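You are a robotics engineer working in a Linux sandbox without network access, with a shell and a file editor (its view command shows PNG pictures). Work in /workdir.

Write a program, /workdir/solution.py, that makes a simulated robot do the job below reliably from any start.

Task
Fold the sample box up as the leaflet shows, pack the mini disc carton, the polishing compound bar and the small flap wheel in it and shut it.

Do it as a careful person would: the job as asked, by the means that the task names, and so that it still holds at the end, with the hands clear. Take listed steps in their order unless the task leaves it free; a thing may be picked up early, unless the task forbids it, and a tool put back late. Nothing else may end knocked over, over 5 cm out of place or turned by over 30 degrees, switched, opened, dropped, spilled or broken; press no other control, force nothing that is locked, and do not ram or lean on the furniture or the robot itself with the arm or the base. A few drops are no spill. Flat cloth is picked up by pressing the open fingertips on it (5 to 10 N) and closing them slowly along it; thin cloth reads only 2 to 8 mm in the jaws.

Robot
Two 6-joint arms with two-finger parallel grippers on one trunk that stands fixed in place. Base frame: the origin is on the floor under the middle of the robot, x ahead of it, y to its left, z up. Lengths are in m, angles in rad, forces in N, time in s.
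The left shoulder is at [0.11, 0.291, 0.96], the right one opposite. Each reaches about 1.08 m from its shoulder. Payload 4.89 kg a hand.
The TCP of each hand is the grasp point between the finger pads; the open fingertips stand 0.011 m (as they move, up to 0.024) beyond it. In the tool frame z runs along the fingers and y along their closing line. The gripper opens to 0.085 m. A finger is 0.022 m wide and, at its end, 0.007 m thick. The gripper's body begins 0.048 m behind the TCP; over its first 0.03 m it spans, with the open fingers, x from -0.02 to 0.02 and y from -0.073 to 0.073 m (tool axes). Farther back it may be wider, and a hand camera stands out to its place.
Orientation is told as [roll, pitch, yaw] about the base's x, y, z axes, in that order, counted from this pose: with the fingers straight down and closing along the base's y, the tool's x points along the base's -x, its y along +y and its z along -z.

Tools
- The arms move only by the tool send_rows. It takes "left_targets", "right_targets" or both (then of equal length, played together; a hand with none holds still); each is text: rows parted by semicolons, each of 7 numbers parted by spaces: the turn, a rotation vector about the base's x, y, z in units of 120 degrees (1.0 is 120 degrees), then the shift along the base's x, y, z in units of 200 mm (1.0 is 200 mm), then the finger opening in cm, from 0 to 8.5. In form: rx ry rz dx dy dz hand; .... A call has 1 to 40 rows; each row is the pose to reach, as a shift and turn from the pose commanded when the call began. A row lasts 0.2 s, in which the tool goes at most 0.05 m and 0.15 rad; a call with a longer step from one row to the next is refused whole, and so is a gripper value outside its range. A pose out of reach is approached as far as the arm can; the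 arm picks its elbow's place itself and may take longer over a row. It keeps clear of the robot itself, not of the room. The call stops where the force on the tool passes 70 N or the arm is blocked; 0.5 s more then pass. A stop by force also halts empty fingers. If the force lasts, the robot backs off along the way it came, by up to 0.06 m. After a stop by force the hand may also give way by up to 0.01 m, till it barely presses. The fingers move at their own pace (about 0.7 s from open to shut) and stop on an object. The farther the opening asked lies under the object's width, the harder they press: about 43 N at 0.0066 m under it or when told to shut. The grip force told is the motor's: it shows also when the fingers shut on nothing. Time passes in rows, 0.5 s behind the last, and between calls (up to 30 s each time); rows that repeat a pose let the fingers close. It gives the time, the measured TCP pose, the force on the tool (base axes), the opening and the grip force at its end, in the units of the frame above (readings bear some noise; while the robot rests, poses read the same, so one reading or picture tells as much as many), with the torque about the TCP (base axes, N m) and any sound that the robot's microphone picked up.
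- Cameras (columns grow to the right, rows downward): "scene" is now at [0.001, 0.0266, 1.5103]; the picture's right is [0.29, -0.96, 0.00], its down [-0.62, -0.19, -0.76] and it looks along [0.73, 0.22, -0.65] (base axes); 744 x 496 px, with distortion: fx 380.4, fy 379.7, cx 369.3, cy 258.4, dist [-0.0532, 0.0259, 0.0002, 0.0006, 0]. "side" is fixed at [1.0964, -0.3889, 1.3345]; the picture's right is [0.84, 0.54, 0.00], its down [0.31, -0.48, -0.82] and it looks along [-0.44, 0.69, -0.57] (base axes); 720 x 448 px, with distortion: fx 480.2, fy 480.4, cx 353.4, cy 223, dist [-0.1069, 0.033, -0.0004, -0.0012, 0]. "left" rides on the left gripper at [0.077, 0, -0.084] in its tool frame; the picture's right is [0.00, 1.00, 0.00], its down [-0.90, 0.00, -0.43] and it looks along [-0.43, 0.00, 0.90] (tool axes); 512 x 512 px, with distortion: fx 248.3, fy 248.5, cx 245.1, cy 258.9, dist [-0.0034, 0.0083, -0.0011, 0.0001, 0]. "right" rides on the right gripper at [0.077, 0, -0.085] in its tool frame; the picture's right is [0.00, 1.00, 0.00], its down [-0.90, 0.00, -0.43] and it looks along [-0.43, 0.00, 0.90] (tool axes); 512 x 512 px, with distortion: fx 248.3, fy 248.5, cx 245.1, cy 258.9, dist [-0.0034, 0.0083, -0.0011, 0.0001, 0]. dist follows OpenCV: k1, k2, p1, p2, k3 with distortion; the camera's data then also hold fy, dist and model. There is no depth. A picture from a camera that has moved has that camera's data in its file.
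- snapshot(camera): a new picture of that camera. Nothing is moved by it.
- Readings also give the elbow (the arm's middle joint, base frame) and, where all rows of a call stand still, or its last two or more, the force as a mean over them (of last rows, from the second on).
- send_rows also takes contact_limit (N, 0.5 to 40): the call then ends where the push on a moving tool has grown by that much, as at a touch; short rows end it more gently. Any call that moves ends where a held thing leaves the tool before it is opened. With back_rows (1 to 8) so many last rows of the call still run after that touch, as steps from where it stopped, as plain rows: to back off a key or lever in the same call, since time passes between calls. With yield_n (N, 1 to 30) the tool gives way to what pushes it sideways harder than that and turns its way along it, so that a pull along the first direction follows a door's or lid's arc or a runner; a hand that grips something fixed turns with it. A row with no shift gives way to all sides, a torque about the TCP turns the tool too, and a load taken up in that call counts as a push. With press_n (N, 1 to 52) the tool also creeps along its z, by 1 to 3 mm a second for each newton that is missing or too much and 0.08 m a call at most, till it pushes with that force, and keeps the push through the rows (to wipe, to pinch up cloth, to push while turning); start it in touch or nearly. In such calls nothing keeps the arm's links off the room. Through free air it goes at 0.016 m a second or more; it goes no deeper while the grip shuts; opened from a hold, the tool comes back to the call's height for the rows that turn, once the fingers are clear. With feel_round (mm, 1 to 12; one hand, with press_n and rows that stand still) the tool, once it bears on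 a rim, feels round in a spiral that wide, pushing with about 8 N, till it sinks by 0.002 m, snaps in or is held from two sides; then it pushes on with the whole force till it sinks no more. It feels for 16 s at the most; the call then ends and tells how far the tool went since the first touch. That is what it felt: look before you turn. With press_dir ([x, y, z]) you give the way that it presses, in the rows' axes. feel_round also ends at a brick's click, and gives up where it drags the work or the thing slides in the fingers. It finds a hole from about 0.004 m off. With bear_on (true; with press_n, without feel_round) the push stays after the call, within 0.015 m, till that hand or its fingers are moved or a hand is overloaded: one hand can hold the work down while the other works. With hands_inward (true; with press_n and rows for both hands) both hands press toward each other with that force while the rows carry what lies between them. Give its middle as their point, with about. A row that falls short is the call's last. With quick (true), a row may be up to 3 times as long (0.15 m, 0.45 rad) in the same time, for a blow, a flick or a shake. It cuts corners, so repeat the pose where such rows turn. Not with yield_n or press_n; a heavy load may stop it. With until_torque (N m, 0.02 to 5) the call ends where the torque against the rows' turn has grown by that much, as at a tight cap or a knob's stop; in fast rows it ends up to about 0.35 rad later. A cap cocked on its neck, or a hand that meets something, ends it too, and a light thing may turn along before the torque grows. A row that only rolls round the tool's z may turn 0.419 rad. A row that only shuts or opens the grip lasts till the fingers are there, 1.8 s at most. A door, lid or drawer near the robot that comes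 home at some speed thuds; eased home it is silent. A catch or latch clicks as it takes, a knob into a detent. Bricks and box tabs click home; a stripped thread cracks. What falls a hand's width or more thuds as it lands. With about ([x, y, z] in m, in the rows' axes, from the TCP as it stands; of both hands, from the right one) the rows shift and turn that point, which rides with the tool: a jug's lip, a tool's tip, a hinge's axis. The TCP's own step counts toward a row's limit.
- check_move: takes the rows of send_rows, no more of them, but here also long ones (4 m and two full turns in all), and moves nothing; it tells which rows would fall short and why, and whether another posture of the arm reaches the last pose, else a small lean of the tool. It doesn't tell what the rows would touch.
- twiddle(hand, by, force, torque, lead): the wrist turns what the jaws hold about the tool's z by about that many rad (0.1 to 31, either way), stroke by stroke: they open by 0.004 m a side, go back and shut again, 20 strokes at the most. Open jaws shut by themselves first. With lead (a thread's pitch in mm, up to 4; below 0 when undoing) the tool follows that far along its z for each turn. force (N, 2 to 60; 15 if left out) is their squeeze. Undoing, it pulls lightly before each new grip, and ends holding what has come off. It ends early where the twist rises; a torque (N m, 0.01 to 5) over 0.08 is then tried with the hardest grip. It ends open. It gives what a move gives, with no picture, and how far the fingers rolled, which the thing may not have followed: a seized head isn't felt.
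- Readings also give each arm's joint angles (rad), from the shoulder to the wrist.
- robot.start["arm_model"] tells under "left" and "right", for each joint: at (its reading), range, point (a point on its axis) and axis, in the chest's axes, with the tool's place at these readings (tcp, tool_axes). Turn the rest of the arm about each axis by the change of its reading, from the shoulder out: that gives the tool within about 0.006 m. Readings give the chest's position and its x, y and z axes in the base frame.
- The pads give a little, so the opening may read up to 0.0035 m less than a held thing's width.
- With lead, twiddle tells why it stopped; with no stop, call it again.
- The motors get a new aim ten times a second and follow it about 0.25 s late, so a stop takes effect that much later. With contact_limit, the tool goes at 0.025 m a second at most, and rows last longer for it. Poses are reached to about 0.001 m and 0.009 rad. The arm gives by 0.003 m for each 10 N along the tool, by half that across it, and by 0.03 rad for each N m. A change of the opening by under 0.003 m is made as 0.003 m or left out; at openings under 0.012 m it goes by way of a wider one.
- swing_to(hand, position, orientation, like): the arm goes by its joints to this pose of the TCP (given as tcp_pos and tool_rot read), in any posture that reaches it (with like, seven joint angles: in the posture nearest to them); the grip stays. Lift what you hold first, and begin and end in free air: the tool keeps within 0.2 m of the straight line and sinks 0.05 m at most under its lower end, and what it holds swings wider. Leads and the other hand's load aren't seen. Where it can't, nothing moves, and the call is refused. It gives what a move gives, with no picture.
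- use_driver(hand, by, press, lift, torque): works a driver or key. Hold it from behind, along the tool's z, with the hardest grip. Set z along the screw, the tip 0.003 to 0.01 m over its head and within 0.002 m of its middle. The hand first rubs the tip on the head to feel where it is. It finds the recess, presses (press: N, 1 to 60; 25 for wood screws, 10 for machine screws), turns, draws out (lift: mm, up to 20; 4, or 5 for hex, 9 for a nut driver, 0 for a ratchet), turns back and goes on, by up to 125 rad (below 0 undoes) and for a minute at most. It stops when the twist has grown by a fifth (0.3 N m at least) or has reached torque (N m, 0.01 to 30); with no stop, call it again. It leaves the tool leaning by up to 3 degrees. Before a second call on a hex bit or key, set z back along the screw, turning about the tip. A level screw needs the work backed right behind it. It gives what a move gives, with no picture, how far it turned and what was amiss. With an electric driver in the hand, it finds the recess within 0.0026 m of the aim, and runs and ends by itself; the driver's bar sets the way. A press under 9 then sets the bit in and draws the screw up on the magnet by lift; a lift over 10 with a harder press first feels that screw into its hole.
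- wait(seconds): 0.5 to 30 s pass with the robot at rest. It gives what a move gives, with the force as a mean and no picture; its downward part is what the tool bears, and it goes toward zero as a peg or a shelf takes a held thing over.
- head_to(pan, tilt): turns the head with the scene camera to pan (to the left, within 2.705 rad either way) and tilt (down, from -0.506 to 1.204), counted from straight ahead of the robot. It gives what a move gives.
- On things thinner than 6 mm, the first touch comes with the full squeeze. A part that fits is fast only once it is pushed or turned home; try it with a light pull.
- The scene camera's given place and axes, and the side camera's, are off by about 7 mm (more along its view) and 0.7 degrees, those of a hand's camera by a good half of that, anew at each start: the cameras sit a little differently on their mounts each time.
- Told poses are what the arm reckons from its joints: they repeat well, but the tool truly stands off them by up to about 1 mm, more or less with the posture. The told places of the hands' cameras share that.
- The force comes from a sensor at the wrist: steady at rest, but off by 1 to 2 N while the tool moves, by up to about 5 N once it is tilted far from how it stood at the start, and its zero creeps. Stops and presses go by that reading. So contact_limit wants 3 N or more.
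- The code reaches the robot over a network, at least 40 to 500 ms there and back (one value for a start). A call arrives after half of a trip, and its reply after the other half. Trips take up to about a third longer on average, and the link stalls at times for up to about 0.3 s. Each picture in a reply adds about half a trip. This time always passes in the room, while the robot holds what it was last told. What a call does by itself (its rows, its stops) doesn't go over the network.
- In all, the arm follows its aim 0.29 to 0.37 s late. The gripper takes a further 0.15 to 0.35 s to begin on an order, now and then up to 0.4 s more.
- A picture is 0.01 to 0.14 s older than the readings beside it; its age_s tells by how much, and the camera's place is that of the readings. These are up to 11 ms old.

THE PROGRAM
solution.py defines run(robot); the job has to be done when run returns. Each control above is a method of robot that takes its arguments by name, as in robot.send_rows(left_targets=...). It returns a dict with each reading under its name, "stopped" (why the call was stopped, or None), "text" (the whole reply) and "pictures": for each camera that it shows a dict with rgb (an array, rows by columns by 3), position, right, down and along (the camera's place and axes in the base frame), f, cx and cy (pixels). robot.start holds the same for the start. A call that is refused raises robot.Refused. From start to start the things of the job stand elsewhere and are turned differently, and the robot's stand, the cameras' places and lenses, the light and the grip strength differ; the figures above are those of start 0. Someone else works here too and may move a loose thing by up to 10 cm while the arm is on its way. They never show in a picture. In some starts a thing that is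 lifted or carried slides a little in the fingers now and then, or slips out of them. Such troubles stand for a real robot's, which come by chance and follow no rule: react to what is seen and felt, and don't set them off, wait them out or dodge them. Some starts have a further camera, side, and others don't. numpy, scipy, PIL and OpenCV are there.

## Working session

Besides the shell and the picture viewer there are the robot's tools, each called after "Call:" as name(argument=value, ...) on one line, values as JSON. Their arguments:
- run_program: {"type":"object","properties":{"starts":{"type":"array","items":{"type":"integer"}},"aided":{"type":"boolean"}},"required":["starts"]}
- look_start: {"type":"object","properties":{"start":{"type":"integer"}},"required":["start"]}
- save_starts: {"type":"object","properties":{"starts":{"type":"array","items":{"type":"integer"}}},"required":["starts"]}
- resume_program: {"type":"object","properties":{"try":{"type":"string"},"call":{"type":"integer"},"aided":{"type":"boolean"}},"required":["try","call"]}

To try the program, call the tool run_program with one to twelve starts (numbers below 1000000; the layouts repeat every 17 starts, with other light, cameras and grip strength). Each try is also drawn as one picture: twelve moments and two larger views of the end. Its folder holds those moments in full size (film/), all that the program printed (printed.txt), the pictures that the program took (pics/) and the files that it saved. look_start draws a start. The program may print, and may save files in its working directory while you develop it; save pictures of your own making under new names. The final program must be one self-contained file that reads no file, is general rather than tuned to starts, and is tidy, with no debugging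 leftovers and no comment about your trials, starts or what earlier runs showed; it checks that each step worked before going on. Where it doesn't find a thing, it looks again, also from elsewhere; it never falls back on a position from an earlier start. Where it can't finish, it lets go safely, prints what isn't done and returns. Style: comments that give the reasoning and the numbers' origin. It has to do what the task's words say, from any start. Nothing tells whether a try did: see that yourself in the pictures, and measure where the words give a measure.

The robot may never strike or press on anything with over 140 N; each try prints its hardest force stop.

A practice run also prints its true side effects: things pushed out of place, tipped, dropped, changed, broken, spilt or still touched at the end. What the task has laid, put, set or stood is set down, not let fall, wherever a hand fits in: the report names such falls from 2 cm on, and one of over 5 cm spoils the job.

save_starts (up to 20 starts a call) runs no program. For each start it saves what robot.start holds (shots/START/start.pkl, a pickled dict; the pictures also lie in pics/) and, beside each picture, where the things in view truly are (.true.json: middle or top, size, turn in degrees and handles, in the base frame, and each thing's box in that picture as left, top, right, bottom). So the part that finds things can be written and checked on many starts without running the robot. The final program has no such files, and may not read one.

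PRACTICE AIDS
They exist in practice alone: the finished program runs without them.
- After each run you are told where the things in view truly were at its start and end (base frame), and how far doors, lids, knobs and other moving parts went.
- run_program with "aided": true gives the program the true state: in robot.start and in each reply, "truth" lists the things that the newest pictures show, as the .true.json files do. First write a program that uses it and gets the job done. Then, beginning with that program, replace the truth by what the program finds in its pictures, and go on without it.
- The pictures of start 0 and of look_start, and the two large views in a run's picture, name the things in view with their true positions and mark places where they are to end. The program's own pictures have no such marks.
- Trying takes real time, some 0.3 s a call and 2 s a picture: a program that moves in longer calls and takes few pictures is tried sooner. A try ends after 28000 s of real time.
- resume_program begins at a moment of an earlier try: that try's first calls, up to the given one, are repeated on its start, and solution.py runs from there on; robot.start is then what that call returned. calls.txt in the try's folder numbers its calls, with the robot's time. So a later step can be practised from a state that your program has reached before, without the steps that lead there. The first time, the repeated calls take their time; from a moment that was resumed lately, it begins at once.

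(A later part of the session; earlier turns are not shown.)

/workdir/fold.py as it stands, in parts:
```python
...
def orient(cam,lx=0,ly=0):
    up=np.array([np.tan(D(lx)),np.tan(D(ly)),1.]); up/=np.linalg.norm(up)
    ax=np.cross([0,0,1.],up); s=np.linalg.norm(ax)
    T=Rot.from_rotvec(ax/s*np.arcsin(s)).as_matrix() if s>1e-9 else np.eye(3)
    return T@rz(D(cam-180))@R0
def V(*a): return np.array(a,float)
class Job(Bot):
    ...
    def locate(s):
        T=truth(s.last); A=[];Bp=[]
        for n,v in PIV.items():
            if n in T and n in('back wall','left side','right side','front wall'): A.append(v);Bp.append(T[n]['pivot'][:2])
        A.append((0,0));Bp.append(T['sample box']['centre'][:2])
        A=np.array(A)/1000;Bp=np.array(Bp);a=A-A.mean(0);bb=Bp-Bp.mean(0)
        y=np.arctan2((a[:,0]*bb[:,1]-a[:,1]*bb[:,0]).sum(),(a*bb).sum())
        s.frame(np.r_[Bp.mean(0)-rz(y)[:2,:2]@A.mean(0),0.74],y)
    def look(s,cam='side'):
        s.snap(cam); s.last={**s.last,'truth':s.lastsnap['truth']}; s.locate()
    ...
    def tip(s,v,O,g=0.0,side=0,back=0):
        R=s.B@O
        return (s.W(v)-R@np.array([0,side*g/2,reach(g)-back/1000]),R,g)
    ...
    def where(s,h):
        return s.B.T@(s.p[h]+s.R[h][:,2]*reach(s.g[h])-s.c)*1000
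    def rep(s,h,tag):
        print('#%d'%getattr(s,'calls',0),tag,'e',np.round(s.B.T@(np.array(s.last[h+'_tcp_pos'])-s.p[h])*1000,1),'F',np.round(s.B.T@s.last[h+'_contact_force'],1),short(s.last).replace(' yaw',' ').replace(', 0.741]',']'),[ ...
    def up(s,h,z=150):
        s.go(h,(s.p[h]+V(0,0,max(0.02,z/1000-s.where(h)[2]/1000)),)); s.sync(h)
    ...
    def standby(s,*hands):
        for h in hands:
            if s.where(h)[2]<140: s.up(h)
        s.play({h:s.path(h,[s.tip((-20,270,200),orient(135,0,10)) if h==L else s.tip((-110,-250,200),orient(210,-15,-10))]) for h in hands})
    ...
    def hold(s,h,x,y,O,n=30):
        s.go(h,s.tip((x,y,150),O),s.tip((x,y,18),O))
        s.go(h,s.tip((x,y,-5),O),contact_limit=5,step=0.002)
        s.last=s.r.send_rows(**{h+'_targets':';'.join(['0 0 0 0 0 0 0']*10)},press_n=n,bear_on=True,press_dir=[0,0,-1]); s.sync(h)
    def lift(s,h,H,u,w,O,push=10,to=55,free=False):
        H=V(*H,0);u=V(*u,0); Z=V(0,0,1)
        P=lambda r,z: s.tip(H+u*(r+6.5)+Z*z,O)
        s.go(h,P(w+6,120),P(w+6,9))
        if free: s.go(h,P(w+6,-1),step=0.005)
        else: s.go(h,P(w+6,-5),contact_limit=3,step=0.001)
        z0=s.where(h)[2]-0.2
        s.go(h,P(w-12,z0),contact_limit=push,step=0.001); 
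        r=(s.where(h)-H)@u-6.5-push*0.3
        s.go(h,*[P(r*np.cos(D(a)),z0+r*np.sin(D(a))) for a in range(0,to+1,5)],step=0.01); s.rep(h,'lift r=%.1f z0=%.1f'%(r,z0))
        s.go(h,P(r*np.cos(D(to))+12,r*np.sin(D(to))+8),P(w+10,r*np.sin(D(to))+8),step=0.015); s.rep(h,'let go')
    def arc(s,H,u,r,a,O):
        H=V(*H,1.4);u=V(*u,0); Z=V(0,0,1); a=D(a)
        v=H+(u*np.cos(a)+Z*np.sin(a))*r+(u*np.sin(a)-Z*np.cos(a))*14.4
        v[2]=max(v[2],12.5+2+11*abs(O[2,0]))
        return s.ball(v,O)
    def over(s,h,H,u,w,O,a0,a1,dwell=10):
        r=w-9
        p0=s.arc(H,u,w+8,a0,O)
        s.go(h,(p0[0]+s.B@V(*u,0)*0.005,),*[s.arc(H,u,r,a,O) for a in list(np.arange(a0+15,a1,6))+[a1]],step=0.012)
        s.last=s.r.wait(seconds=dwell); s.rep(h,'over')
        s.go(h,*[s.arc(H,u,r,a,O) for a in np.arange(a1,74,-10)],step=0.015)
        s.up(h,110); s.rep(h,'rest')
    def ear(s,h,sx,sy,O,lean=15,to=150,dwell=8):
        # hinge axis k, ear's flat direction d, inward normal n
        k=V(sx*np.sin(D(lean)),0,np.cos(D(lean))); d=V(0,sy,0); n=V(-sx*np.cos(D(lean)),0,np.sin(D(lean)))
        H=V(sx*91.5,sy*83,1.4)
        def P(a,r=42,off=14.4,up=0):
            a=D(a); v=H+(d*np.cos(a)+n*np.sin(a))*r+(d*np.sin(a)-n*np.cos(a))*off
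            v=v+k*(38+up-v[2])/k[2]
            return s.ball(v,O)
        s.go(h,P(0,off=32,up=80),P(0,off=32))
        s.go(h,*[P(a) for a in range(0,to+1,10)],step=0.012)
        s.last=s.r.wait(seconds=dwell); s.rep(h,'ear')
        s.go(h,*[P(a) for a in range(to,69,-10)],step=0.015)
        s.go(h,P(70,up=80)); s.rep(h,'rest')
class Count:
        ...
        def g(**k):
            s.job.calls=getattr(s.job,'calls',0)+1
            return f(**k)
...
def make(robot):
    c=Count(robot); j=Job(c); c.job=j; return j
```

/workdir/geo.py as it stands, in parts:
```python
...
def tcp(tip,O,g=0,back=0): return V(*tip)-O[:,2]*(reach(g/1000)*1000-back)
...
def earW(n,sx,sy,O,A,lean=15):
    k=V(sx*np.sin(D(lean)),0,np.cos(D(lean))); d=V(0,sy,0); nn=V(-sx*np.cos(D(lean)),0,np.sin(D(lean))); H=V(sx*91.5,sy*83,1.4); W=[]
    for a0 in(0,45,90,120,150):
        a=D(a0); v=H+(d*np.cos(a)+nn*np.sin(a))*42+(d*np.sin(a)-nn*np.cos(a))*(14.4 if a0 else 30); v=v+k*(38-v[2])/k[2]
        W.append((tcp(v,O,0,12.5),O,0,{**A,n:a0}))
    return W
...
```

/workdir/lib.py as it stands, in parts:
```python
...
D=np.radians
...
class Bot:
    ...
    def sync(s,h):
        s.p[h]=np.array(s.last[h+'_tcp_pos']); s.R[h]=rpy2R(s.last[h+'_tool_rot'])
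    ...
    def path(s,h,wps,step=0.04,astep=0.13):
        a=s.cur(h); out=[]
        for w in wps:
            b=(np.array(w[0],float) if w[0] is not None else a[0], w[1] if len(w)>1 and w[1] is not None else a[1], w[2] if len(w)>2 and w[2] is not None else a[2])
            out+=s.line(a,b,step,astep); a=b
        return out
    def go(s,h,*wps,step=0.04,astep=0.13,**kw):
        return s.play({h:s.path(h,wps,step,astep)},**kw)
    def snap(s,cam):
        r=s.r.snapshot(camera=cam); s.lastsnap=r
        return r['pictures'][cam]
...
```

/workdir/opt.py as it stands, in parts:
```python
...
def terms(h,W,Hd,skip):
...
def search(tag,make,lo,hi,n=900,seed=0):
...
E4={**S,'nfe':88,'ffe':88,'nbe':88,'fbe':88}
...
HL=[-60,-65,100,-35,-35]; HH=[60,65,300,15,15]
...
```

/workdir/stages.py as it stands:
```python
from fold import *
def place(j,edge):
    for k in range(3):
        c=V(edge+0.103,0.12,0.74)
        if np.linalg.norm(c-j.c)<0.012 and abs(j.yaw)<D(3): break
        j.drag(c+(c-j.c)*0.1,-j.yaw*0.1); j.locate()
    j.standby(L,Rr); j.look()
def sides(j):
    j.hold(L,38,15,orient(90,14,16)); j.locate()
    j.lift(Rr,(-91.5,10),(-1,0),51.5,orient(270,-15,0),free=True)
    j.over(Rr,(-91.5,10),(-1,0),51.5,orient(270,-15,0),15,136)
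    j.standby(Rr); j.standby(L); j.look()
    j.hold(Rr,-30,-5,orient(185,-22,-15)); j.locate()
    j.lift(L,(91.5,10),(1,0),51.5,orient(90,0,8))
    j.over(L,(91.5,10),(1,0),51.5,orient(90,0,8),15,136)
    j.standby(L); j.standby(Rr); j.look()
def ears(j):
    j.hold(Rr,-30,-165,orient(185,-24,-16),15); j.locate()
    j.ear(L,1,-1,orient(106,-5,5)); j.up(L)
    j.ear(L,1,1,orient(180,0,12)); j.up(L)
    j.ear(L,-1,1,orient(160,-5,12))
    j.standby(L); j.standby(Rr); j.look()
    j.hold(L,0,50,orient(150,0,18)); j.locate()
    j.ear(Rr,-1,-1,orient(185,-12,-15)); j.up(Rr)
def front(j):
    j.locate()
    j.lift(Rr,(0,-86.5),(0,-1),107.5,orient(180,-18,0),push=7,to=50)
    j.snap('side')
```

Call:
run_program(starts=[13], aided=true)

```text
start 13: the program ran to its end; ended at 247 s after 86 calls; force stops 0; side effects: sample box is still touched; picture: runs/014_start13/film.png
truly, at the start (base frame, m): sample box middle [0.73, -0.069, 0.741], turned -3.0 degrees; mini disc carton middle [0.683, -0.404, 0.75], turned 58.0 degrees; sample box inside top [0.73, -0.067, 0.743], turned -3.0 degrees; polishing compound bar middle [0.845, -0.463, 0.75], turned -105.0 degrees; small flap wheel middle [0.89, -0.325, 0.75], turned -159.0 degrees; sample box left back ear middle [0.619, 0.048, 0.741], turned to 0.0 degrees (shut 90.0, open 0.0); sample box left lid wing middle [0.635, 0.159, 0.741], turned to 0.0 degrees (shut 90.0, open 0.0); sample box back wall middle [0.736, 0.043, 0.741], turned to -0.0 degrees (shut 90.0, open 0.0); sample box lid middle [0.741, 0.15, 0.741], turned to 0.0 degrees (shut 90.0, open 0.0); sample box left side middle [0.613, -0.063, 0.741], turned to 0.0 degrees (shut 90.0, open 0.0); sample box right back ear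 middle [0.853, 0.037, 0.741], turned to 0.0 degrees (shut 90.0, open 0.0); sample box lid flap middle [0.747, 0.252, 0.741], turned to 0.0 degrees (shut 90.0, open 0.0); sample box right lid wing middle [0.848, 0.148, 0.741], turned to 0.0 degrees (shut 90.0, open 0.0); sample box left front ear middle [0.608, -0.176, 0.741], turned to -0.0 degrees (shut 90.0, open 0.0); sample box right side middle [0.847, -0.075, 0.741], turned to 0.0 degrees (shut 90.0, open 0.0); sample box front wall middle [0.725, -0.181, 0.741], turned to -0.0 degrees (shut 90.0, open 0.0)
truly, at the end (base frame, m): sample box middle [0.652, 0.121, 0.741], turned 10.0 degrees; mini disc carton middle [0.683, -0.404, 0.75], turned 58.0 degrees; sample box inside top [0.652, 0.123, 0.743], turned 10.0 degrees; polishing compound bar middle [0.845, -0.463, 0.75], turned -105.0 degrees; small flap wheel middle [0.89, -0.325, 0.75], turned -159.0 degrees; sample box back wall middle [0.632, 0.232, 0.742], turned to 0.3 degrees (shut 90.0, open 0.0); sample box right back ear middle [0.727, 0.249, 0.766], turned to 0.1 degrees (shut 90.0, open 0.0); sample box right side middle [0.747, 0.139, 0.767], turned to 78.0 degrees (shut 90.0, open 0.0); sample box inner wall middle [0.683, -0.045, 0.742], turned to -0.2 degrees (shut 90.0, open 0.0); sample box wall top middle [0.677, -0.018, 0.742], turned to -0.2 degrees (shut 90.0, open 0.0); sample box left back ear middle [0.517, 0.21, 0.742], turned to 1.0 degrees (shut 90.0, open 0.0); sample box left side middle [0.537, 0.1, 0.742], turned to 0.2 degrees (shut 90.0, open 0.0); sample box front wall middle [0.672, 0.011, 0.742], turned to 0.5 degrees (shut 90.0, open 0.0); sample box right front ear middle [0.734, 0.05, 0.773], turned to 86.5 degrees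 (shut 90.0, open 0.0); sample box lid middle [0.612, 0.337, 0.742], turned to -0.3 degrees (shut 90.0, open 0.0); sample box left front ear middle [0.557, -0.011, 0.742], turned to 0.1 degrees (shut 90.0, open 0.0)
truly, parts that move: sample box left back ear turns from 90 (shut) to 0 (open) degrees: 0 at the start, 0 to 1.1 on the way, 1 at the end; sample box left lid wing turns from 90 (shut) to 0 (open) degrees: 0 at the start, 0 to 0.4 on the way, 0.3 at the end; sample box back wall turns from 90 (shut) to 0 (open) degrees: -0 at the start, -0.4 to 0.3 on the way, 0.3 at the end; sample box lid turns from 90 (shut) to 0 (open) degrees: 0 at the start, -0.3 to 0.3 on the way, -0.3 at the end; sample box left side turns from 90 (shut) to 0 (open) degrees: 0 at the start, -0.2 to 0.2 on the way, 0.2 at the end; sample box right back ear turns from 90 (shut) to 0 (open) degrees: 0 at the start, 0 to 0.1 on the way, 0.1 at the end; sample box lid flap turns from 90 (shut) to 0 (open) degrees: 0 at the start, 0 to 0.3 on the way, 0.3 at the end; sample box right lid wing turns from 90 (shut) to 0 (open) degrees: 0 at the start, 0 to 0.3 on the way, 0.2 at the end
#6 press e [0. 0. 0.] F [-2.8 -1.  15.3] [0.73, -0.069]  -3.0 tilt 0  
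#6 press e [0. 0. 0.] F [-1.5 -1.2 14.3] [0.73, -0.069]  -3.0 tilt 0  
#7 drag e [0. 0. 0.] F [ 1.9 -5.4 12.5] [0.691, 0.111, 0.742]  -2.0 tilt 0 wt=1 
#7 drag e [0. 0. 0.] F [ 1.6 -6.9 14.8] [0.691, 0.111, 0.742]  -2.0 tilt 0 wt=1 
#19 lift r=36.5 z0=-1.2 e [-0.5  0.5 -0.2] F [ 0.  -0.6  0. ] [0.691, 0.112]  -2.0 tilt 0 wt=1 
#20 let go e [0.1 0.8 0.3] F [ 0.6 -0.6  0.3] [0.691, 0.112]  -2.0 tilt 0 wt=1 
#22 over e [0.6 1.1 0.6] F [ 0.1 -0.9  0.2] [0.691, 0.112]  -2.0 tilt 0 wt=1 
#24 rest e [0. 0. 0.] F [ 0.5 -0.5 -0.5] [0.691, 0.112]  -2.0 tilt 0 wt=1 
#36 lift r=46.9 z0=1.0 e [2.3 0.5 1.6] F [ 7.6 -1.   2.8] [0.691, 0.113]  -2.0 tilt 0 rs=50 wt=1 
#37 let go e [ 0.6  0.2 -0.8] F [-0.1 -0.8  0.5] [0.691, 0.113]  -2.0 tilt 0 rs=21 wt=1 
#39 over e [ 1.6  0.8 -0. ] F [ 4.3 -0.5  1.2] [0.689, 0.113]  -2.0 tilt 0 rs=132 wt=1 
#41 rest e [0. 0. 0.] F [ 0.3 -0.6  0.4] [0.689, 0.114]  -2.0 tilt 0 rs=78 wt=1 
#52 ear e [-0.3 -0.4  0.2] F [-1.2 -1.9  0.4] [0.653, 0.122, 0.742]  10.0 tilt 0 lbe=1 rfe=146 rs=63 
#54 rest e [-0.1  0.4 -0.3] F [ 0.  -0.5  0. ] [0.653, 0.122, 0.742]  10.0 tilt 0 lbe=1 rfe=87 rs=63 
#58 ear e [ 0.3 -0.8  0.8] F [ 0.4 -0.6  0.5] [0.652, 0.122, 0.742]  10.0 tilt 0 rfe=87 rs=82 
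#60 rest e [-0.2 -0.5  0.5] F [ 0.2 -1.   0.1] [0.652, 0.122, 0.742]  11.0 tilt 0 rfe=87 rs=78 
#64 ear e [-0.  -0.2 -0.4] F [ 0.1 -0.1  0.4] [0.652, 0.122, 0.742]  11.0 tilt 0 lbe=1 rfe=87 rs=78 
#66 rest e [ 0.3 -0.1 -0.4] F [ 0.2 -0.4  0.2] [0.652, 0.122, 0.742]  11.0 tilt 0 lbe=1 rfe=87 
#77 ear e [ 0.5 -0.3  0.1] F [ 1.3 -0.7  0.7] [0.652, 0.121]  11.0 tilt 0 lbe=1 rfe=86 rs=78 
#79 rest e [ 0.1 -0.1  0.3] F [ 1.1 -0.3  0.3] [0.652, 0.121]  11.0 tilt 0 lbe=1 rfe=86 rs=78 
#84 lift r=104.0 z0=3.3 e [-0.2  0.2  0. ] F [ 0.5 -1.2  0.4] [0.652, 0.121]  10.0 tilt 0 fw=1 lbe=1 rfe=86 rs=78 
#85 let go e [0.2 0.1 0.1] F [-0.1 -0.6  0.3] [0.652, 0.121]  10.0 tilt 0 lbe=1 rfe=86 rs=78
```

```bash
cd /workdir; sed -n '14,20p;41,53p' runs/014_start13/calls.txt; ls runs/014_start13/film runs/014_start13/pics
```

```text
14 29.4 s send_rows
15 32.2 s send_rows
16 35.6 s send_rows
17 37.0 s send_rows
18 41.6 s send_rows
19 45.7 s send_rows
20 48.2 s send_rows
41 119.7 s send_rows
42 120.9 s send_rows
43 123.4 s send_rows
44 125.0 s send_rows
45 127.2 s send_rows
46 127.3 s snapshot
47 129.8 s send_rows
48 132.3 s send_rows
49 135.1 s send_rows
50 138.9 s send_rows
51 143.1 s send_rows
52 151.7 s wait
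53 154.3 s send_rows
runs/014_start13/film:
00_0s.png
01_18s.png
02_29s.png
03_48s.png
04_71s.png
05_91s.png
06_105s.png
07_132s.png
08_161s.png
09_197s.png
10_221s.png
11_247s.png

runs/014_start13/pics:
000_left.json
000_left.png
000_right.json
000_right.png
000_scene.json
000_scene.png
000_side.json
000_side.png
001_side.json
001_side.png
016_side.json
016_side.png
040_side.json
040_side.png
064_side.json
064_side.png
096_side.json
096_side.png
115_side.json
115_side.png
```

View /workdir/runs/014_start13/film.png

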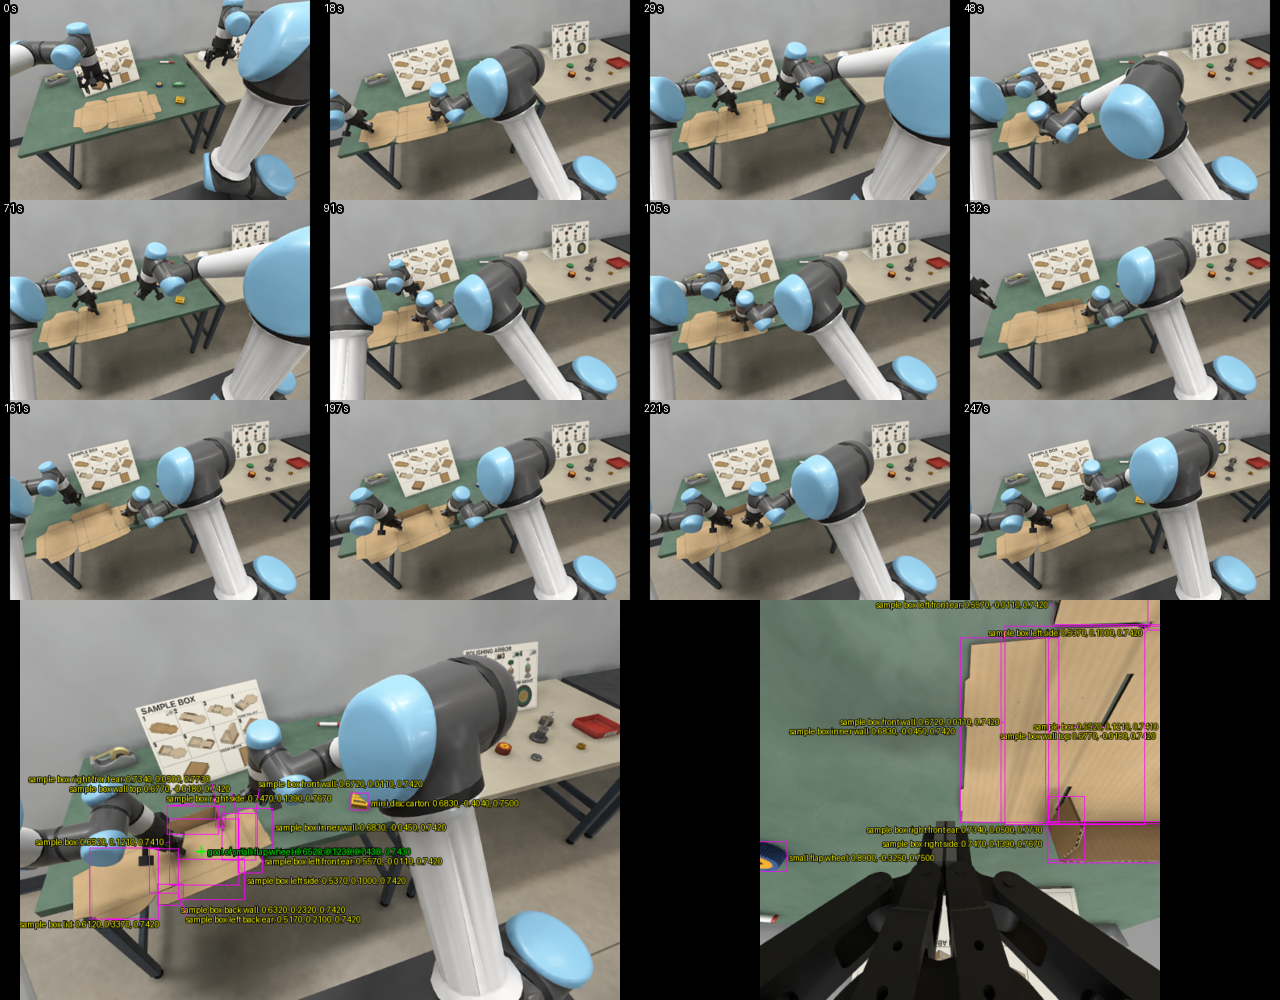

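```bash
cd /workdir; python3 - <<'E'
s=open('fold.py').read()
a=s.index("    def lift(");b=s.index("    def arc(")
s=s[:a]+'''    def press(s,h,n,d,rows=6,**kw):
        s.last=s.r.send_rows(**{h+'_targets':';'.join(['0 0 0 0 0 0 %.2f'%(s.g[h]*100)]*rows)},press_n=n,press_dir=[float(x) for x in d],**kw); s.sync(h)
    def lift(s,h,H,u,w,O,push=12,to=55,free=False,test=False):
        H=V(*H,0);u=V(*u,0); Z=V(0,0,1)
        P=lambda r,z: s.tip(H+u*(r+6.5)+Z*z,O)
        s.go(h,P(w+8,40 if test else 120),P(w+8,12))
        if free: s.go(h,P(w+8,-5),step=0.005)
        else: s.go(h,P(w+8,-5),contact_limit=3,step=0.001)
        z0=s.where(h)[2]-0.2
        s.go(h,P(w-12,z0),contact_limit=4,step=0.001); r0=(s.where(h)-H)@u-6.5
        s.press(h,push,-s.B@u); F=s.B.T@s.last[h+'_contact_force']
        r=(s.where(h)-H)@u-6.5
        s.go(h,*[P(r-w*(1-np.cos(D(a))),z0+w*np.sin(D(a))) for a in np.linspace(0,to,int(to/4)+1)],step=0.01); s.rep(h,'lift r0=%.1f r=%.1f z0=%.1f F0=%s'%(r0,r,z0,F.round(1)))
        s.go(h,P(w*np.cos(D(to))+12,w*np.sin(D(to))+8),P(w+10,w*np.sin(D(to))+8),step=0.015); s.sync(h); test or s.rep(h,'let go')
'''+s[b:]
open('fold.py','w').write(s)
E
cat > solution.py <<'E'
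import sys; sys.path.insert(0,'/workdir')
from stages import *
def run(robot):
    j=make(robot); j.look()
    for lean,push in((0,8),(0,12),(-10,12),(-18,12),(-18,16)):
        j.lift(Rr,(0,-86.5),(0,-1),107.5,orient(180,lean,0),push=push,to=14,test=True); j.locate()
    j.up(Rr)
    j.lift(Rr,(-91.5,10),(-1,0),51.5,orient(270,-15,0),free=True)
    j.snap('right')
E
```

```text
(no output)
```

Call:
resume_program(try="014_start13", call=15, aided=true)

```text
start 13: the program ran to its end; ended at 117 s after 39 calls; force stops 0; side effects: sample box is still touched; picture: runs/015_start13/film.png
truly, at the start (base frame, m): sample box middle [0.73, -0.069, 0.741], turned -3.0 degrees; mini disc carton middle [0.683, -0.404, 0.75], turned 58.0 degrees; sample box inside top [0.73, -0.067, 0.743], turned -3.0 degrees; polishing compound bar middle [0.845, -0.463, 0.75], turned -105.0 degrees; small flap wheel middle [0.89, -0.325, 0.75], turned -159.0 degrees; sample box left back ear middle [0.619, 0.048, 0.741], turned to 0.0 degrees (shut 90.0, open 0.0); sample box left lid wing middle [0.635, 0.159, 0.741], turned to 0.0 degrees (shut 90.0, open 0.0); sample box back wall middle [0.736, 0.043, 0.741], turned to -0.0 degrees (shut 90.0, open 0.0); sample box lid middle [0.741, 0.15, 0.741], turned to 0.0 degrees (shut 90.0, open 0.0); sample box left side middle [0.613, -0.063, 0.741], turned to 0.0 degrees (shut 90.0, open 0.0); sample box right back ear middle [0.853, 0.037, 0.741], turned to 0.0 degrees (shut 90.0, open 0.0); sample box lid flap middle [0.747, 0.252, 0.741], turned to 0.0 degrees (shut 90.0, open 0.0); sample box right lid wing middle [0.848, 0.148, 0.741], turned to 0.0 degrees (shut 90.0, open 0.0); sample box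 left front ear middle [0.608, -0.176, 0.741], turned to -0.0 degrees (shut 90.0, open 0.0); sample box right side middle [0.847, -0.075, 0.741], turned to 0.0 degrees (shut 90.0, open 0.0); sample box front wall middle [0.725, -0.181, 0.741], turned to -0.0 degrees (shut 90.0, open 0.0)
truly, at the end (base frame, m): sample box middle [0.694, 0.113, 0.741], turned -2.0 degrees; mini disc carton middle [0.683, -0.404, 0.75], turned 58.0 degrees; sample box inside top [0.694, 0.115, 0.743], turned -2.0 degrees; polishing compound bar middle [0.845, -0.463, 0.75], turned -105.0 degrees; small flap wheel middle [0.89, -0.325, 0.75], turned -159.0 degrees; sample box left side middle [0.579, 0.118, 0.752], turned to 24.6 degrees (shut 90.0, open 0.0); sample box right side middle [0.811, 0.109, 0.742], turned to 0.1 degrees (shut 90.0, open 0.0); sample box back wall middle [0.698, 0.226, 0.741], turned to 0.1 degrees (shut 90.0, open 0.0); sample box right back ear middle [0.815, 0.22, 0.742], turned to 0.1 degrees (shut 90.0, open 0.0); sample box left back ear middle [0.584, 0.23, 0.752], turned to 0.1 degrees (shut 90.0, open 0.0); sample box front wall middle [0.689, 0.001, 0.742], turned to 0.0 degrees (shut 90.0, open 0.0); sample box left front ear middle [0.575, 0.006, 0.752], turned to 0.1 degrees (shut 90.0, open 0.0); sample box right front ear middle [0.806, -0.004, 0.742], turned to 0.3 degrees (shut 90.0, open 0.0); sample box wall top middle [0.688, -0.028, 0.742], turned to 0.1 degrees (shut 90.0, open 0.0); sample box inner wall middle [0.687, -0.056, 0.742], turned to 0.2 degrees (shut 90.0, open 0.0); sample box lid middle [0.702, 0.332, 0.742], turned to -0.1 degrees (shut 90.0, open 0.0)
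truly, parts that move: sample box left back ear turns from 90 (shut) to 0 (open) degrees: 0 at the start, 0 to 0.1 on the way, 0.1 at the end; sample box left lid wing turns from 90 (shut) to 0 (open) degrees: 0 at the start, 0 to 0.4 on the way, 0.4 at the end; sample box back wall turns from 90 (shut) to 0 (open) degrees: -0 at the start, -0.4 to 0.1 on the way, 0.1 at the end; sample box lid turns from 90 (shut) to 0 (open) degrees: 0 at the start, -0.1 to 0.3 on the way, -0.1 at the end; sample box left side turns from 90 (shut) to 0 (open) degrees: 0 at the start, -0.1 to 55.8 on the way, 24.6 at the end; sample box right back ear turns from 90 (shut) to 0 (open) degrees: 0 at the start, 0 to 0.1 on the way, 0.1 at the end; sample box lid flap turns from 90 (shut) to 0 (open) degrees: 0 at the start, 0 to 0.3 on the way, 0.3 at the end; sample box right lid wing turns from 90 (shut) to 0 (open) degrees: 0 at the start, 0 to 0.3 on the way, 0.3 at the end
#6 lift r0=106.5 r=105.9 z0=-0.3 F0=[-1.3 -7.4  2.1] e [ 0.1  0.6 -0.9] F [ 0.3 -6.2  0.3] [0.691, 0.112]  -2.0 tilt 0 fw=8 iw=6 wt=6 
#12 lift r0=106.4 r=105.3 z0=-0.2 F0=[ -0.2 -10.4   2.7] e [-0.2  1.2 -0.4] F [ 0.3 -8.6  0.6] [0.691, 0.113]  -2.0 tilt 0 fw=6 iw=8 wt=8 
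#18 lift r0=106.3 r=105.5 z0=1.4 F0=[  0.5 -11.2   2.7] e [-0.2  1.6 -0.5] F [-0.2 -8.8  1. ] [0.691, 0.113]  -2.0 tilt 0 fw=6 iw=7 wt=8 
#24 lift r0=106.5 r=105.4 z0=3.0 F0=[ -1.5 -12.1   3.2] e [-0.1  0.8 -1.1] F [ 0.6 -7.1  0.1] [0.692, 0.113]  -2.0 tilt 0 fw=8 iw=6 wt=6 
#30 lift r0=106.5 r=105.3 z0=3.1 F0=[ -0.2 -14.5   3.2] e [ 0.1  2.  -1. ] F [  0.8 -10.    1.3] [0.692, 0.114]  -2.0 tilt 0 fw=6 iw=8 wt=8 
#37 lift r0=53.2 r=48.1 z0=-5.2 F0=[-10.4  -2.7   4.9] e [ 1.  -0.4  0.2] F [-8.  -1.   3.9] [0.694, 0.113]  -2.0 tilt 0 ls=56 
#38 let go e [0. 0. 0.] F [ 1.3 -0.6 -0.1] [0.694, 0.113]  -2.0 tilt 0 ls=25
```

```bash
cd /workdir; python3 - <<'E'
s=open('stages.py').read()
s=s.replace("orient(185,-24,-16),15); j.locate()","orient(185,-24,-16),30); j.locate(); j.rep(Rr,'hold')").replace("push=7,to=50","push=10,to=50")
open('stages.py','w').write(s)
s=open('fold.py').read()
s=s.replace("        s.go(h,P(0,off=32,up=80),P(0,off=32))\n","        s.go(h,P(0,off=32,up=80),P(0,off=32)); s.rep(h,'down')\n")
s=s.replace("s.last=s.r.wait(seconds=dwell); s.rep(h,'over')","s.last=s.r.wait(seconds=dwell)").replace("; test or s.rep(h,'let go')","")
s=s.replace("""[l for l in s.last['text'].split('\\n') if 'sound' in l or 'heard' in l or 'click' in l] or '')""","""[l for l in s.last['text'].split('\\n') if 'sound' in l or 'heard' in l or 'click' in l] or '')""")
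open('fold.py','w').write(s)
E
cat > solution.py <<'E'
import sys; sys.path.insert(0,'/workdir')
from stages import *
def run(robot):
    j=make(robot); j.look()
    j.lift(Rr,(-91.5,10),(-1,0),51.5,orient(270,-15,0),free=True)
    j.over(Rr,(-91.5,10),(-1,0),51.5,orient(270,-15,0),15,136)
    j.standby(Rr); j.standby(L); j.look()
    j.hold(Rr,-30,-5,orient(185,-22,-15)); j.locate()
    j.lift(L,(91.5,10),(1,0),51.5,orient(90,0,8))
    j.over(L,(91.5,10),(1,0),51.5,orient(90,0,8),15,136)
    j.standby(L); j.standby(Rr); j.look()
    ears(j); front(j)
E
```

```text
(no output)
```

Call:
resume_program(try="014_start13", call=15, aided=true)

```text
start 13: the program ran to its end; ended at 254 s after 75 calls; force stops 0; side effects: sample box is still touched; picture: runs/016_start13/film.png
truly, at the start (base frame, m): sample box middle [0.73, -0.069, 0.741], turned -3.0 degrees; mini disc carton middle [0.683, -0.404, 0.75], turned 58.0 degrees; sample box inside top [0.73, -0.067, 0.743], turned -3.0 degrees; polishing compound bar middle [0.845, -0.463, 0.75], turned -105.0 degrees; small flap wheel middle [0.89, -0.325, 0.75], turned -159.0 degrees; sample box left back ear middle [0.619, 0.048, 0.741], turned to 0.0 degrees (shut 90.0, open 0.0); sample box left lid wing middle [0.635, 0.159, 0.741], turned to 0.0 degrees (shut 90.0, open 0.0); sample box back wall middle [0.736, 0.043, 0.741], turned to -0.0 degrees (shut 90.0, open 0.0); sample box lid middle [0.741, 0.15, 0.741], turned to 0.0 degrees (shut 90.0, open 0.0); sample box left side middle [0.613, -0.063, 0.741], turned to 0.0 degrees (shut 90.0, open 0.0); sample box right back ear middle [0.853, 0.037, 0.741], turned to 0.0 degrees (shut 90.0, open 0.0); sample box lid flap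 middle [0.747, 0.252, 0.741], turned to 0.0 degrees (shut 90.0, open 0.0); sample box right lid wing middle [0.848, 0.148, 0.741], turned to 0.0 degrees (shut 90.0, open 0.0); sample box left front ear middle [0.608, -0.176, 0.741], turned to -0.0 degrees (shut 90.0, open 0.0); sample box right side middle [0.847, -0.075, 0.741], turned to 0.0 degrees (shut 90.0, open 0.0); sample box front wall middle [0.725, -0.181, 0.741], turned to -0.0 degrees (shut 90.0, open 0.0)
truly, at the end (base frame, m): sample box middle [0.655, 0.119, 0.741], turned 11.0 degrees; mini disc carton middle [0.683, -0.404, 0.75], turned 58.0 degrees; sample box inside top [0.655, 0.121, 0.743], turned 11.0 degrees; polishing compound bar middle [0.845, -0.463, 0.75], turned -105.0 degrees; small flap wheel middle [0.89, -0.325, 0.75], turned -159.0 degrees; sample box back wall middle [0.634, 0.23, 0.741], turned to 0.2 degrees (shut 90.0, open 0.0); sample box right back ear middle [0.729, 0.247, 0.766], turned to 1.2 degrees (shut 90.0, open 0.0); sample box right side middle [0.751, 0.138, 0.766], turned to 76.5 degrees (shut 90.0, open 0.0); sample box left back ear middle [0.537, 0.211, 0.766], turned to 0.1 degrees (shut 90.0, open 0.0); sample box left side middle [0.557, 0.101, 0.766], turned to 72.1 degrees (shut 90.0, open 0.0); sample box inner wall middle [0.687, -0.047, 0.742], turned to 0.4 degrees (shut 90.0, open 0.0); sample box wall top middle [0.681, -0.019, 0.742], turned to -0.4 degrees (shut 90.0, open 0.0); sample box front wall middle [0.676, 0.009, 0.742], turned to 0.1 degrees (shut 90.0, open 0.0); sample box right front ear middle [0.738, 0.049, 0.773], turned to 87.6 degrees (shut 90.0, open 0.0); sample box left front ear middle [0.6, 0.024, 0.775], turned to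 89.5 degrees (shut 90.0, open 0.0); sample box lid middle [0.614, 0.335, 0.742], turned to -0.2 degrees (shut 90.0, open 0.0)
truly, parts that move: sample box left back ear turns from 90 (shut) to 0 (open) degrees: 0 at the start, 0 to 0.1 on the way, 0.1 at the end; sample box left lid wing turns from 90 (shut) to 0 (open) degrees: 0 at the start, 0 to 0.3 on the way, 0.3 at the end; sample box back wall turns from 90 (shut) to 0 (open) degrees: -0 at the start, -0.2 to 0.2 on the way, 0.2 at the end; sample box lid turns from 90 (shut) to 0 (open) degrees: 0 at the start, -0.2 to 0 on the way, -0.2 at the end; sample box left side turns from 90 (shut) to 0 (open) degrees: 0 at the start, -0.1 to 129.6 on the way, 72.1 at the end; sample box right back ear turns from 90 (shut) to 0 (open) degrees: 0 at the start, 0 to 1.3 on the way, 1.2 at the end; sample box lid flap turns from 90 (shut) to 0 (open) degrees: 0 at the start, 0 to 0.3 on the way, 0.3 at the end; sample box right lid wing turns from 90 (shut) to 0 (open) degrees: 0 at the start, 0 to 0.3 on the way, 0.2 at the end
#6 lift r0=49.0 r=46.1 z0=-5.2 F0=[-10.1  -0.4   3.8] e [ 1.3 -0.1  0.2] F [-7.8 -3.1  3.8] [0.694, 0.112]  -2.0 tilt 0 ls=56 wt=1 
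#11 rest e [0. 0. 0.] F [ 0.1 -0.6 -0.3] [0.694, 0.112]  -2.0 tilt 0 ls=77 wt=1 
#24 lift r0=50.9 r=49.8 z0=1.1 F0=[10.6 -0.8  0.6] e [-3.7 -0.1 -1.1] F [ 0.5 -0.8  0.1] [0.693, 0.113]  -1.0 tilt 0 ls=76 rs=14 wt=1 
#29 rest e [0. 0. 0.] F [ 0.3 -0.6  0.3] [0.689, 0.114]  -1.0 tilt 0 ls=76 rs=76 wt=1 
#37 hold e [0. 0. 0.] F [-4.2 -3.7 29.7] [0.69, 0.113, 0.742]  -1.0 tilt 0 ls=76 rs=76 
#38 down e [0.  0.5 0.4] F [ 0.3 -0.3  0.5] [0.69, 0.113, 0.742]  -1.0 tilt 0 ls=76 rs=76 
#40 ear e [0.  0.3 0.4] F [-0.8 -1.1  0.3] [0.668, 0.121, 0.742]  6.0 tilt 0 iw=1 ls=76 rfe=148 rs=66 
#42 rest e [ 0.2  0.  -0. ] F [-0.2 -0.3 -0.3] [0.668, 0.121, 0.742]  6.0 tilt 0 iw=1 ls=76 rfe=88 rs=66 
#44 down e [-0.1 -0.2 -0.1] F [ 0.4 -0.8  1.3] [0.668, 0.121, 0.742]  6.0 tilt 0 iw=1 ls=76 rfe=88 rs=66 
#46 ear e [ 0.3 -0.2  0.5] F [ 0.6 -0.2  0.7] [0.655, 0.12, 0.742]  11.0 tilt 0 iw=1 ls=76 rbe=1 rfe=88 rs=84 wt=-1 
#48 rest e [ 0.  -0.1  0. ] F [ 0.3 -0.9  0. ] [0.654, 0.12, 0.742]  11.0 tilt 0 iw=1 ls=76 rbe=1 rfe=88 rs=77 wt=-1 
#50 down e [0.2 0.5 0.1] F [ 0.2 -0.6  0.7] [0.654, 0.12, 0.742]  11.0 tilt 0 iw=1 ls=76 rbe=1 rfe=88 wt=-1 
#52 ear e [0.2 0.2 0.3] F [ 0.7 -0.5  0.4] [0.655, 0.12, 0.742]  11.0 tilt 0 iw=1 ls=76 rbe=1 rfe=88 rs=77 wt=-1 
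#54 rest e [ 0.1  0.2 -0.1] F [ 0.  -0.7  0.1] [0.655, 0.12, 0.742]  11.0 tilt 0 iw=1 ls=76 rbe=1 rfe=88 wt=-1 
#63 down e [-0.3 -0.8 -0.1] F [ 0.8 -0.7  0.9] [0.654, 0.119]  11.0 tilt 0 ls=76 rbe=1 rfe=88 rs=77 
#65 ear e [-0.3 -0.3  0.6] F [ 1.4 -0.9  1.1] [0.655, 0.119]  11.0 tilt 0 lfe=151 ls=72 rbe=1 rfe=88 rs=77 
#67 rest e [ 0.2 -0.5 -0.5] F [ 0.9 -0.2  0.3] [0.655, 0.119]  11.0 tilt 0 lfe=90 ls=72 rbe=1 rfe=88 rs=77 
#73 lift r0=115.3 r=107.4 z0=3.1 F0=[ 0.2 -2.2  2.6] e [ 0.2 -0.  -0.3] F [ 0.7 -0.6  0.3] [0.655, 0.119]  11.0 tilt 0 lfe=90 ls=72 rbe=1 rfe=88 rs=76
```

```bash
cd /workdir; cat > opt2.py <<'E'
from opt import *
def show(tag,h,W,Hd,skip):
    print(tag,' '.join('%s %.0f'%kv for kv in terms(h,W,Hd,skip).items()))
def frontW(O):
    W=[]
    for yb,z,g,A in((-200,3,0,{}),(-95,92,60,dict(front=92)),(-45,56,55,dict(front=90,top=50,inner=40)),(-50,40,45,dict(front=88,top=70,inner=45)),(-78,10,9,dict(front=90,top=90,inner=90))):
        W.append((tcp((0,yb-g/2,z),O,g),O,g,{**E4,**A}))
    return W
search('front',lambda x:('right',frontW(orient(180,x[5],0)),H(x,'left'),('front','top','inner')),[-40,0,30,-15,-10,-22],[40,70,230,20,30,-10],n=800)
for Hd in ((0,35,90,0,15),(0,40,135,0,15),(0,50,180,0,20)): show(str(Hd),'right',frontW(orient(180,-18,0)),H(Hd,'left'),('front','top','inner'))
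for Hd in ((-28,14,184,-33,-3),(-25,5,184,-30,-8),(-20,10,184,-30,-5)):
  for w in ((106,-5,0),(106,0,5),(90,0,5)):
    show('ffe %s %s'%(Hd,w),'left',earW('ffe',1,-1,orient(*w),S),H(Hd),('ffe',))
  show('fbe','left',earW('fbe',1,1,orient(180,0,15),S),H(Hd),('fbe',))
for Hd in ((20,-50,210,-25,-15),(10,-40,230,-25,-15)):
  show('fbe','left',earW('fbe',1,1,orient(180,0,15),S),H(Hd),('fbe',))
  show('nbe','left',earW('nbe',-1,1,orient(160,-5,15),S),H(Hd),('nbe',))
E
export OMP_NUM_THREADS=1; python3 opt2.py 2>/dev/null
```

```text
front [0, 70, 178, 0, 20, -22] 4 work 4 workf 21 hold 25 low 42 hands 39 arms 98 slackW 29 slackH 222 q6 244
(0, 35, 90, 0, 15) work 4 workf 24 hold 14 low 49 hands 5 arms 54 slackW 14 slackH 208 q6 147
(0, 40, 135, 0, 15) work 4 workf 24 hold 3 low 47 hands 5 arms 59 slackW 14 slackH 209 q6 225
(0, 50, 180, 0, 20) work 4 workf 24 hold 25 low 42 hands 19 arms 78 slackW 14 slackH 218 q6 244
ffe (-28, 14, 184, -33, -3) (106, -5, 0) work 7 workf 24 hold 17 low 36 hands 30 arms 33 slackW 15 slackH 78 q6 194
ffe (-28, 14, 184, -33, -3) (106, 0, 5) work 6 workf 24 hold 17 low 36 hands 38 arms 42 slackW 5 slackH 78 q6 191
ffe (-28, 14, 184, -33, -3) (90, 0, 5) work 6 workf 25 hold 17 low 36 hands 36 arms 42 slackW 5 slackH 78 q6 163
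fbe work 13 workf 28 hold 17 low 36 hands 17 arms 80 slackW 92 slackH 78 q6 241
ffe (-25, 5, 184, -30, -8) (106, -5, 0) work 7 workf 24 hold 17 low 39 hands 23 arms 12 slackW 15 slackH 73 q6 194
ffe (-25, 5, 184, -30, -8) (106, 0, 5) work 6 workf 24 hold 17 low 39 hands 25 arms 30 slackW 5 slackH 73 q6 191
ffe (-25, 5, 184, -30, -8) (90, 0, 5) work 6 workf 25 hold 17 low 39 hands 21 arms 30 slackW 5 slackH 73 q6 163
fbe work 13 workf 28 hold 17 low 39 hands 31 arms 82 slackW 92 slackH 73 q6 243
ffe (-20, 10, 184, -30, -5) (106, -5, 0) work 7 workf 24 hold 16 low 41 hands 18 arms 11 slackW 15 slackH 64 q6 194
ffe (-20, 10, 184, -30, -5) (106, 0, 5) work 6 workf 24 hold 16 low 41 hands 25 arms 29 slackW 5 slackH 64 q6 191
ffe (-20, 10, 184, -30, -5) (90, 0, 5) work 6 workf 25 hold 16 low 41 hands 21 arms 29 slackW 5 slackH 64 q6 163
fbe work 13 workf 28 hold 16 low 41 hands 19 arms 71 slackW 92 slackH 64 q6 242
fbe work 13 workf 28 hold -1 low 44 hands 50 arms 91 slackW 92 slackH 25 q6 245
nbe work 14 workf 27 hold -1 low 44 hands 29 arms 73 slackW 297 slackH 25 q6 245
fbe work 13 workf 28 hold 3 low 38 hands 53 arms 89 slackW 92 slackH 34 q6 211
nbe work 14 workf 27 hold 3 low 38 hands 15 arms 61 slackW 297 slackH 34 q6 211
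```

```bash
cd /workdir; cat > opt2.py <<'E'
from opt import *
def show(tag,h,W,Hd,skip):
    print(tag,' '.join('%s %.0f'%kv for kv in terms(h,W,Hd,skip).items()))
F={**S,'ffe':88,'fbe':88}
search('nboth',lambda x:('right',earW('nbe',-1,1,orient(*x[5:8]),F)+earW('nfe',-1,-1,orient(185,-12,-15),F)[1:],H(x,'left'),('nbe','nfe')),[-40,-60,30,-15,-10,100,-25,-25],[60,60,230,25,30,300,10,10],n=1200)
search('nbeL',lambda x:('left',earW('nbe',-1,1,orient(160,-5,15),F),H(x),('nbe',)),HL,HH,n=600)
E
export OMP_NUM_THREADS=1; python3 opt2.py 2>/dev/null
```

```text
nboth [15, 18, 35, 15, 10, 191, -20, 3] 8 work 10 workf 25 hold 23 low 51 hands 27 arms 22 slackW 28 slackH 111 q6 53
nbeL [27, -42, 299, -30, -17] 12 work 14 workf 27 hold 26 low 28 hands 30 arms 68 slackW 297 slackH 33 q6 92
```

```bash
cd /workdir; python3 - <<'E'
s=open('fold.py').read()
a=s.index("        s.go(h,P(w+8,40 if");b=s.index("        s.go(h,P(w*np.cos(D(to))+12")
s=s[:a]+'''        s.go(h,P(w+6,120),P(w+6,12))
        if free: s.go(h,P(w+6,-5),step=0.005)
        else: s.go(h,P(w+6,-5),contact_limit=3,step=0.001)
        z0=s.where(h)[2]-0.2
        s.press(h,push,-s.B@u,10); F=s.B.T@s.last[h+'_contact_force']
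        r=(s.where(h)-H)@u-6.5
        s.go(h,*[P(r-w*(1-np.cos(D(a))),z0+w*np.sin(D(a))) for a in np.linspace(0,to,int(to/4)+1)],step=0.01,press_n=push,press_dir=list(-s.B@u)); s.sync(h); s.rep(h,'lift r=%.1f z0=%.1f F0=%s %s'%(r,z0,F.round(1),s.where(h).round()))
'''+s[b:]
s=s.replace("; s.rep(h,'down')","").replace("s.last=s.r.wait(seconds=dwell); s.rep(h,'ear')","s.last=s.r.wait(seconds=dwell)")
open('fold.py','w').write(s)
s=open('stages.py').read()
a=s.index("def ears")
s=s[:a]+'''def ears(j):
    j.hold(Rr,-28,8,orient(184,-32,-5),25); j.locate()
    j.ear(L,1,1,orient(180,0,15)); j.up(L); j.locate()
    j.ear(L,1,-1,orient(106,-3,4)); j.standby(L); j.up(Rr); j.look()
    j.hold(Rr,27,-42,orient(285,-30,-15),25); j.locate()
    j.ear(L,-1,1,orient(160,-5,15))
    j.standby(L); j.standby(Rr); j.look()
    j.hold(L,0,55,orient(180,0,20)); j.locate()
    j.ear(Rr,-1,-1,orient(185,-12,-15)); j.up(Rr)
def front(j):
    j.locate()
    j.lift(Rr,(0,-86.5),(0,-1),107.5,orient(180,-18,0),push=9,to=48)
    j.snap('side'); j.rep(Rr,'rest')
'''
open('stages.py','w').write(s)
E
```

```text
(no output)
```

Call:
resume_program(try="014_start13", call=15, aided=true)

```text
start 13: the program ran to its end; ended at 266 s after 78 calls; force stops 0; side effects: sample box is still touched; picture: runs/017_start13/film.png
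truly, at the start (base frame, m): sample box middle [0.73, -0.069, 0.741], turned -3.0 degrees; mini disc carton middle [0.683, -0.404, 0.75], turned 58.0 degrees; sample box inside top [0.73, -0.067, 0.743], turned -3.0 degrees; polishing compound bar middle [0.845, -0.463, 0.75], turned -105.0 degrees; small flap wheel middle [0.89, -0.325, 0.75], turned -159.0 degrees; sample box left back ear middle [0.619, 0.048, 0.741], turned to 0.0 degrees (shut 90.0, open 0.0); sample box left lid wing middle [0.635, 0.159, 0.741], turned to 0.0 degrees (shut 90.0, open 0.0); sample box back wall middle [0.736, 0.043, 0.741], turned to -0.0 degrees (shut 90.0, open 0.0); sample box lid middle [0.741, 0.15, 0.741], turned to 0.0 degrees (shut 90.0, open 0.0); sample box left side middle [0.613, -0.063, 0.741], turned to 0.0 degrees (shut 90.0, open 0.0); sample box right back ear middle [0.853, 0.037, 0.741], turned to 0.0 degrees (shut 90.0, open 0.0); sample box lid flap middle [0.747, 0.252, 0.741], turned to 0.0 degrees (shut 90.0, open 0.0); sample box right lid wing middle [0.848, 0.148, 0.741], turned to 0.0 degrees (shut 90.0, open 0.0); sample box left front ear middle [0.608, -0.176, 0.741], turned to -0.0 degrees (shut 90.0, open 0.0); sample box right side middle [0.847, -0.075, 0.741], turned to 0.0 degrees (shut 90.0, open 0.0); sample box front wall middle [0.725, -0.181, 0.741], turned to -0.0 degrees (shut 90.0, open 0.0)
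truly, at the end (base frame, m): sample box middle [0.693, 0.114, 0.741], turned -1.0 degrees; mini disc carton middle [0.683, -0.404, 0.75], turned 58.0 degrees; sample box inside top [0.693, 0.116, 0.743], turned -1.0 degrees; polishing compound bar middle [0.845, -0.463, 0.75], turned -105.0 degrees; small flap wheel middle [0.89, -0.325, 0.75], turned -159.0 degrees; sample box back wall middle [0.695, 0.226, 0.741], turned to 0.3 degrees (shut 90.0, open 0.0); sample box right back ear middle [0.767, 0.196, 0.774], turned to 90.7 degrees (shut 90.0, open 0.0); sample box left back ear middle [0.622, 0.199, 0.775], turned to 89.4 degrees (shut 90.0, open 0.0); sample box inner wall middle [0.69, -0.056, 0.742], turned to -0.0 degrees (shut 90.0, open 0.0); sample box right side middle [0.793, 0.112, 0.766], turned to 72.1 degrees (shut 90.0, open 0.0); sample box left side middle [0.594, 0.116, 0.766], turned to 71.5 degrees (shut 90.0, open 0.0); sample box wall top middle [0.691, -0.027, 0.742], turned to -0.4 degrees (shut 90.0, open 0.0); sample box front wall middle [0.691, 0.002, 0.742], turned to 0.6 degrees (shut 90.0, open 0.0); sample box lid middle [0.697, 0.333, 0.742], turned to -0.3 degrees (shut 90.0, open 0.0); sample box left front ear middle [0.62, 0.032, 0.775], turned to 89.5 degrees (shut 90.0, open 0.0); sample box right front ear middle [0.763, 0.029, 0.775], turned to 88.8 degrees (shut 90.0, open 0.0)
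truly, parts that move: sample box left back ear turns from 90 (shut) to 0 (open) degrees: 0 at the start, 0 to 151 on the way, 89.4 at the end; sample box left lid wing turns from 90 (shut) to 0 (open) degrees: 0 at the start, 0 to 0.3 on the way, 0.3 at the end; sample box back wall turns from 90 (shut) to 0 (open) degrees: -0 at the start, -0 to 0.3 on the way, 0.3 at the end; sample box lid turns from 90 (shut) to 0 (open) degrees: 0 at the start, -0.3 to 0 on the way, -0.3 at the end; sample box left side turns from 90 (shut) to 0 (open) degrees: 0 at the start, -0.1 to 129.5 on the way, 71.5 at the end; sample box right back ear turns from 90 (shut) to 0 (open) degrees: 0 at the start, -0.1 to 153.3 on the way, 90.7 at the end; sample box lid flap turns from 90 (shut) to 0 (open) degrees: 0 at the start, 0 to 0.3 on the way, 0.3 at the end; sample box right lid wing turns from 90 (shut) to 0 (open) degrees: 0 at the start, 0 to 0.3 on the way, 0.2 at the end
#5 lift r=46.0 z0=-5.2 F0=[-10.4  -0.5   3.4] [-125.   10.   34.] e [0. 0. 0.] F [-4.5  0.  -1.9] [0.694, 0.112]  -1.0 tilt 0 ls=50 wt=1 
#10 rest e [0. 0. 0.] F [ 0.5 -0.9 -0.2] [0.695, 0.112]  -1.0 tilt 0 ls=76 wt=1 
#22 lift r=49.4 z0=1.1 F0=[10.7 -0.6  0.8] [113.  10.  42.] e [0. 0. 0.] F [ 0.6 -0.5  0.1] [0.693, 0.113]  -1.0 tilt 0 ls=76 rs=4 wt=1 
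#27 rest e [0. 0. 0.] F [ 0.1 -0.7  0.5] [0.691, 0.114]  -1.0 tilt 0 ls=76 rs=78 wt=1 
#40 rest e [ 0.6 -0.3  0.1] F [ 0.4 -0.9  0.2] [0.692, 0.114]  -1.0 tilt 0 ls=76 rbe=91 rs=73 wt=1 
#46 rest e [ 0.3  0.6 -0.3] F [ 0.1 -0.2 -0.5] [0.692, 0.114]  -1.0 tilt 0 ls=76 rbe=91 rfe=89 rs=72 wt=1 
#58 rest e [-0.4  1.   0.7] F [ 1.  -0.7  0.2] [0.692, 0.114]  -1.0 tilt 0 lbe=90 ls=72 rbe=91 rfe=89 rs=72 wt=1 
#71 rest e [-0.4  0.2 -0.7] F [ 1.2 -0.2  0.4] [0.693, 0.114]  -1.0 tilt 0 lbe=89 lfe=90 ls=72 rbe=91 rfe=89 rs=72 wt=1 
#76 lift r=105.6 z0=3.1 F0=[-0.7 -8.4  3.3] [  -0. -156.   83.] e [0. 0. 0.] F [ 0.4 -1.1  0. ] [0.693, 0.114]  -1.0 tilt 0 fw=1 lbe=89 lfe=90 ls=72 rbe=91 rfe=89 rs=72 
#78 rest e [0. 0. 0.] F [ 0.6 -0.4  0.4] [0.693, 0.114]  -1.0 tilt 0 fw=1 lbe=89 lfe=90 ls=72 rbe=91 rfe=89 rs=72
```

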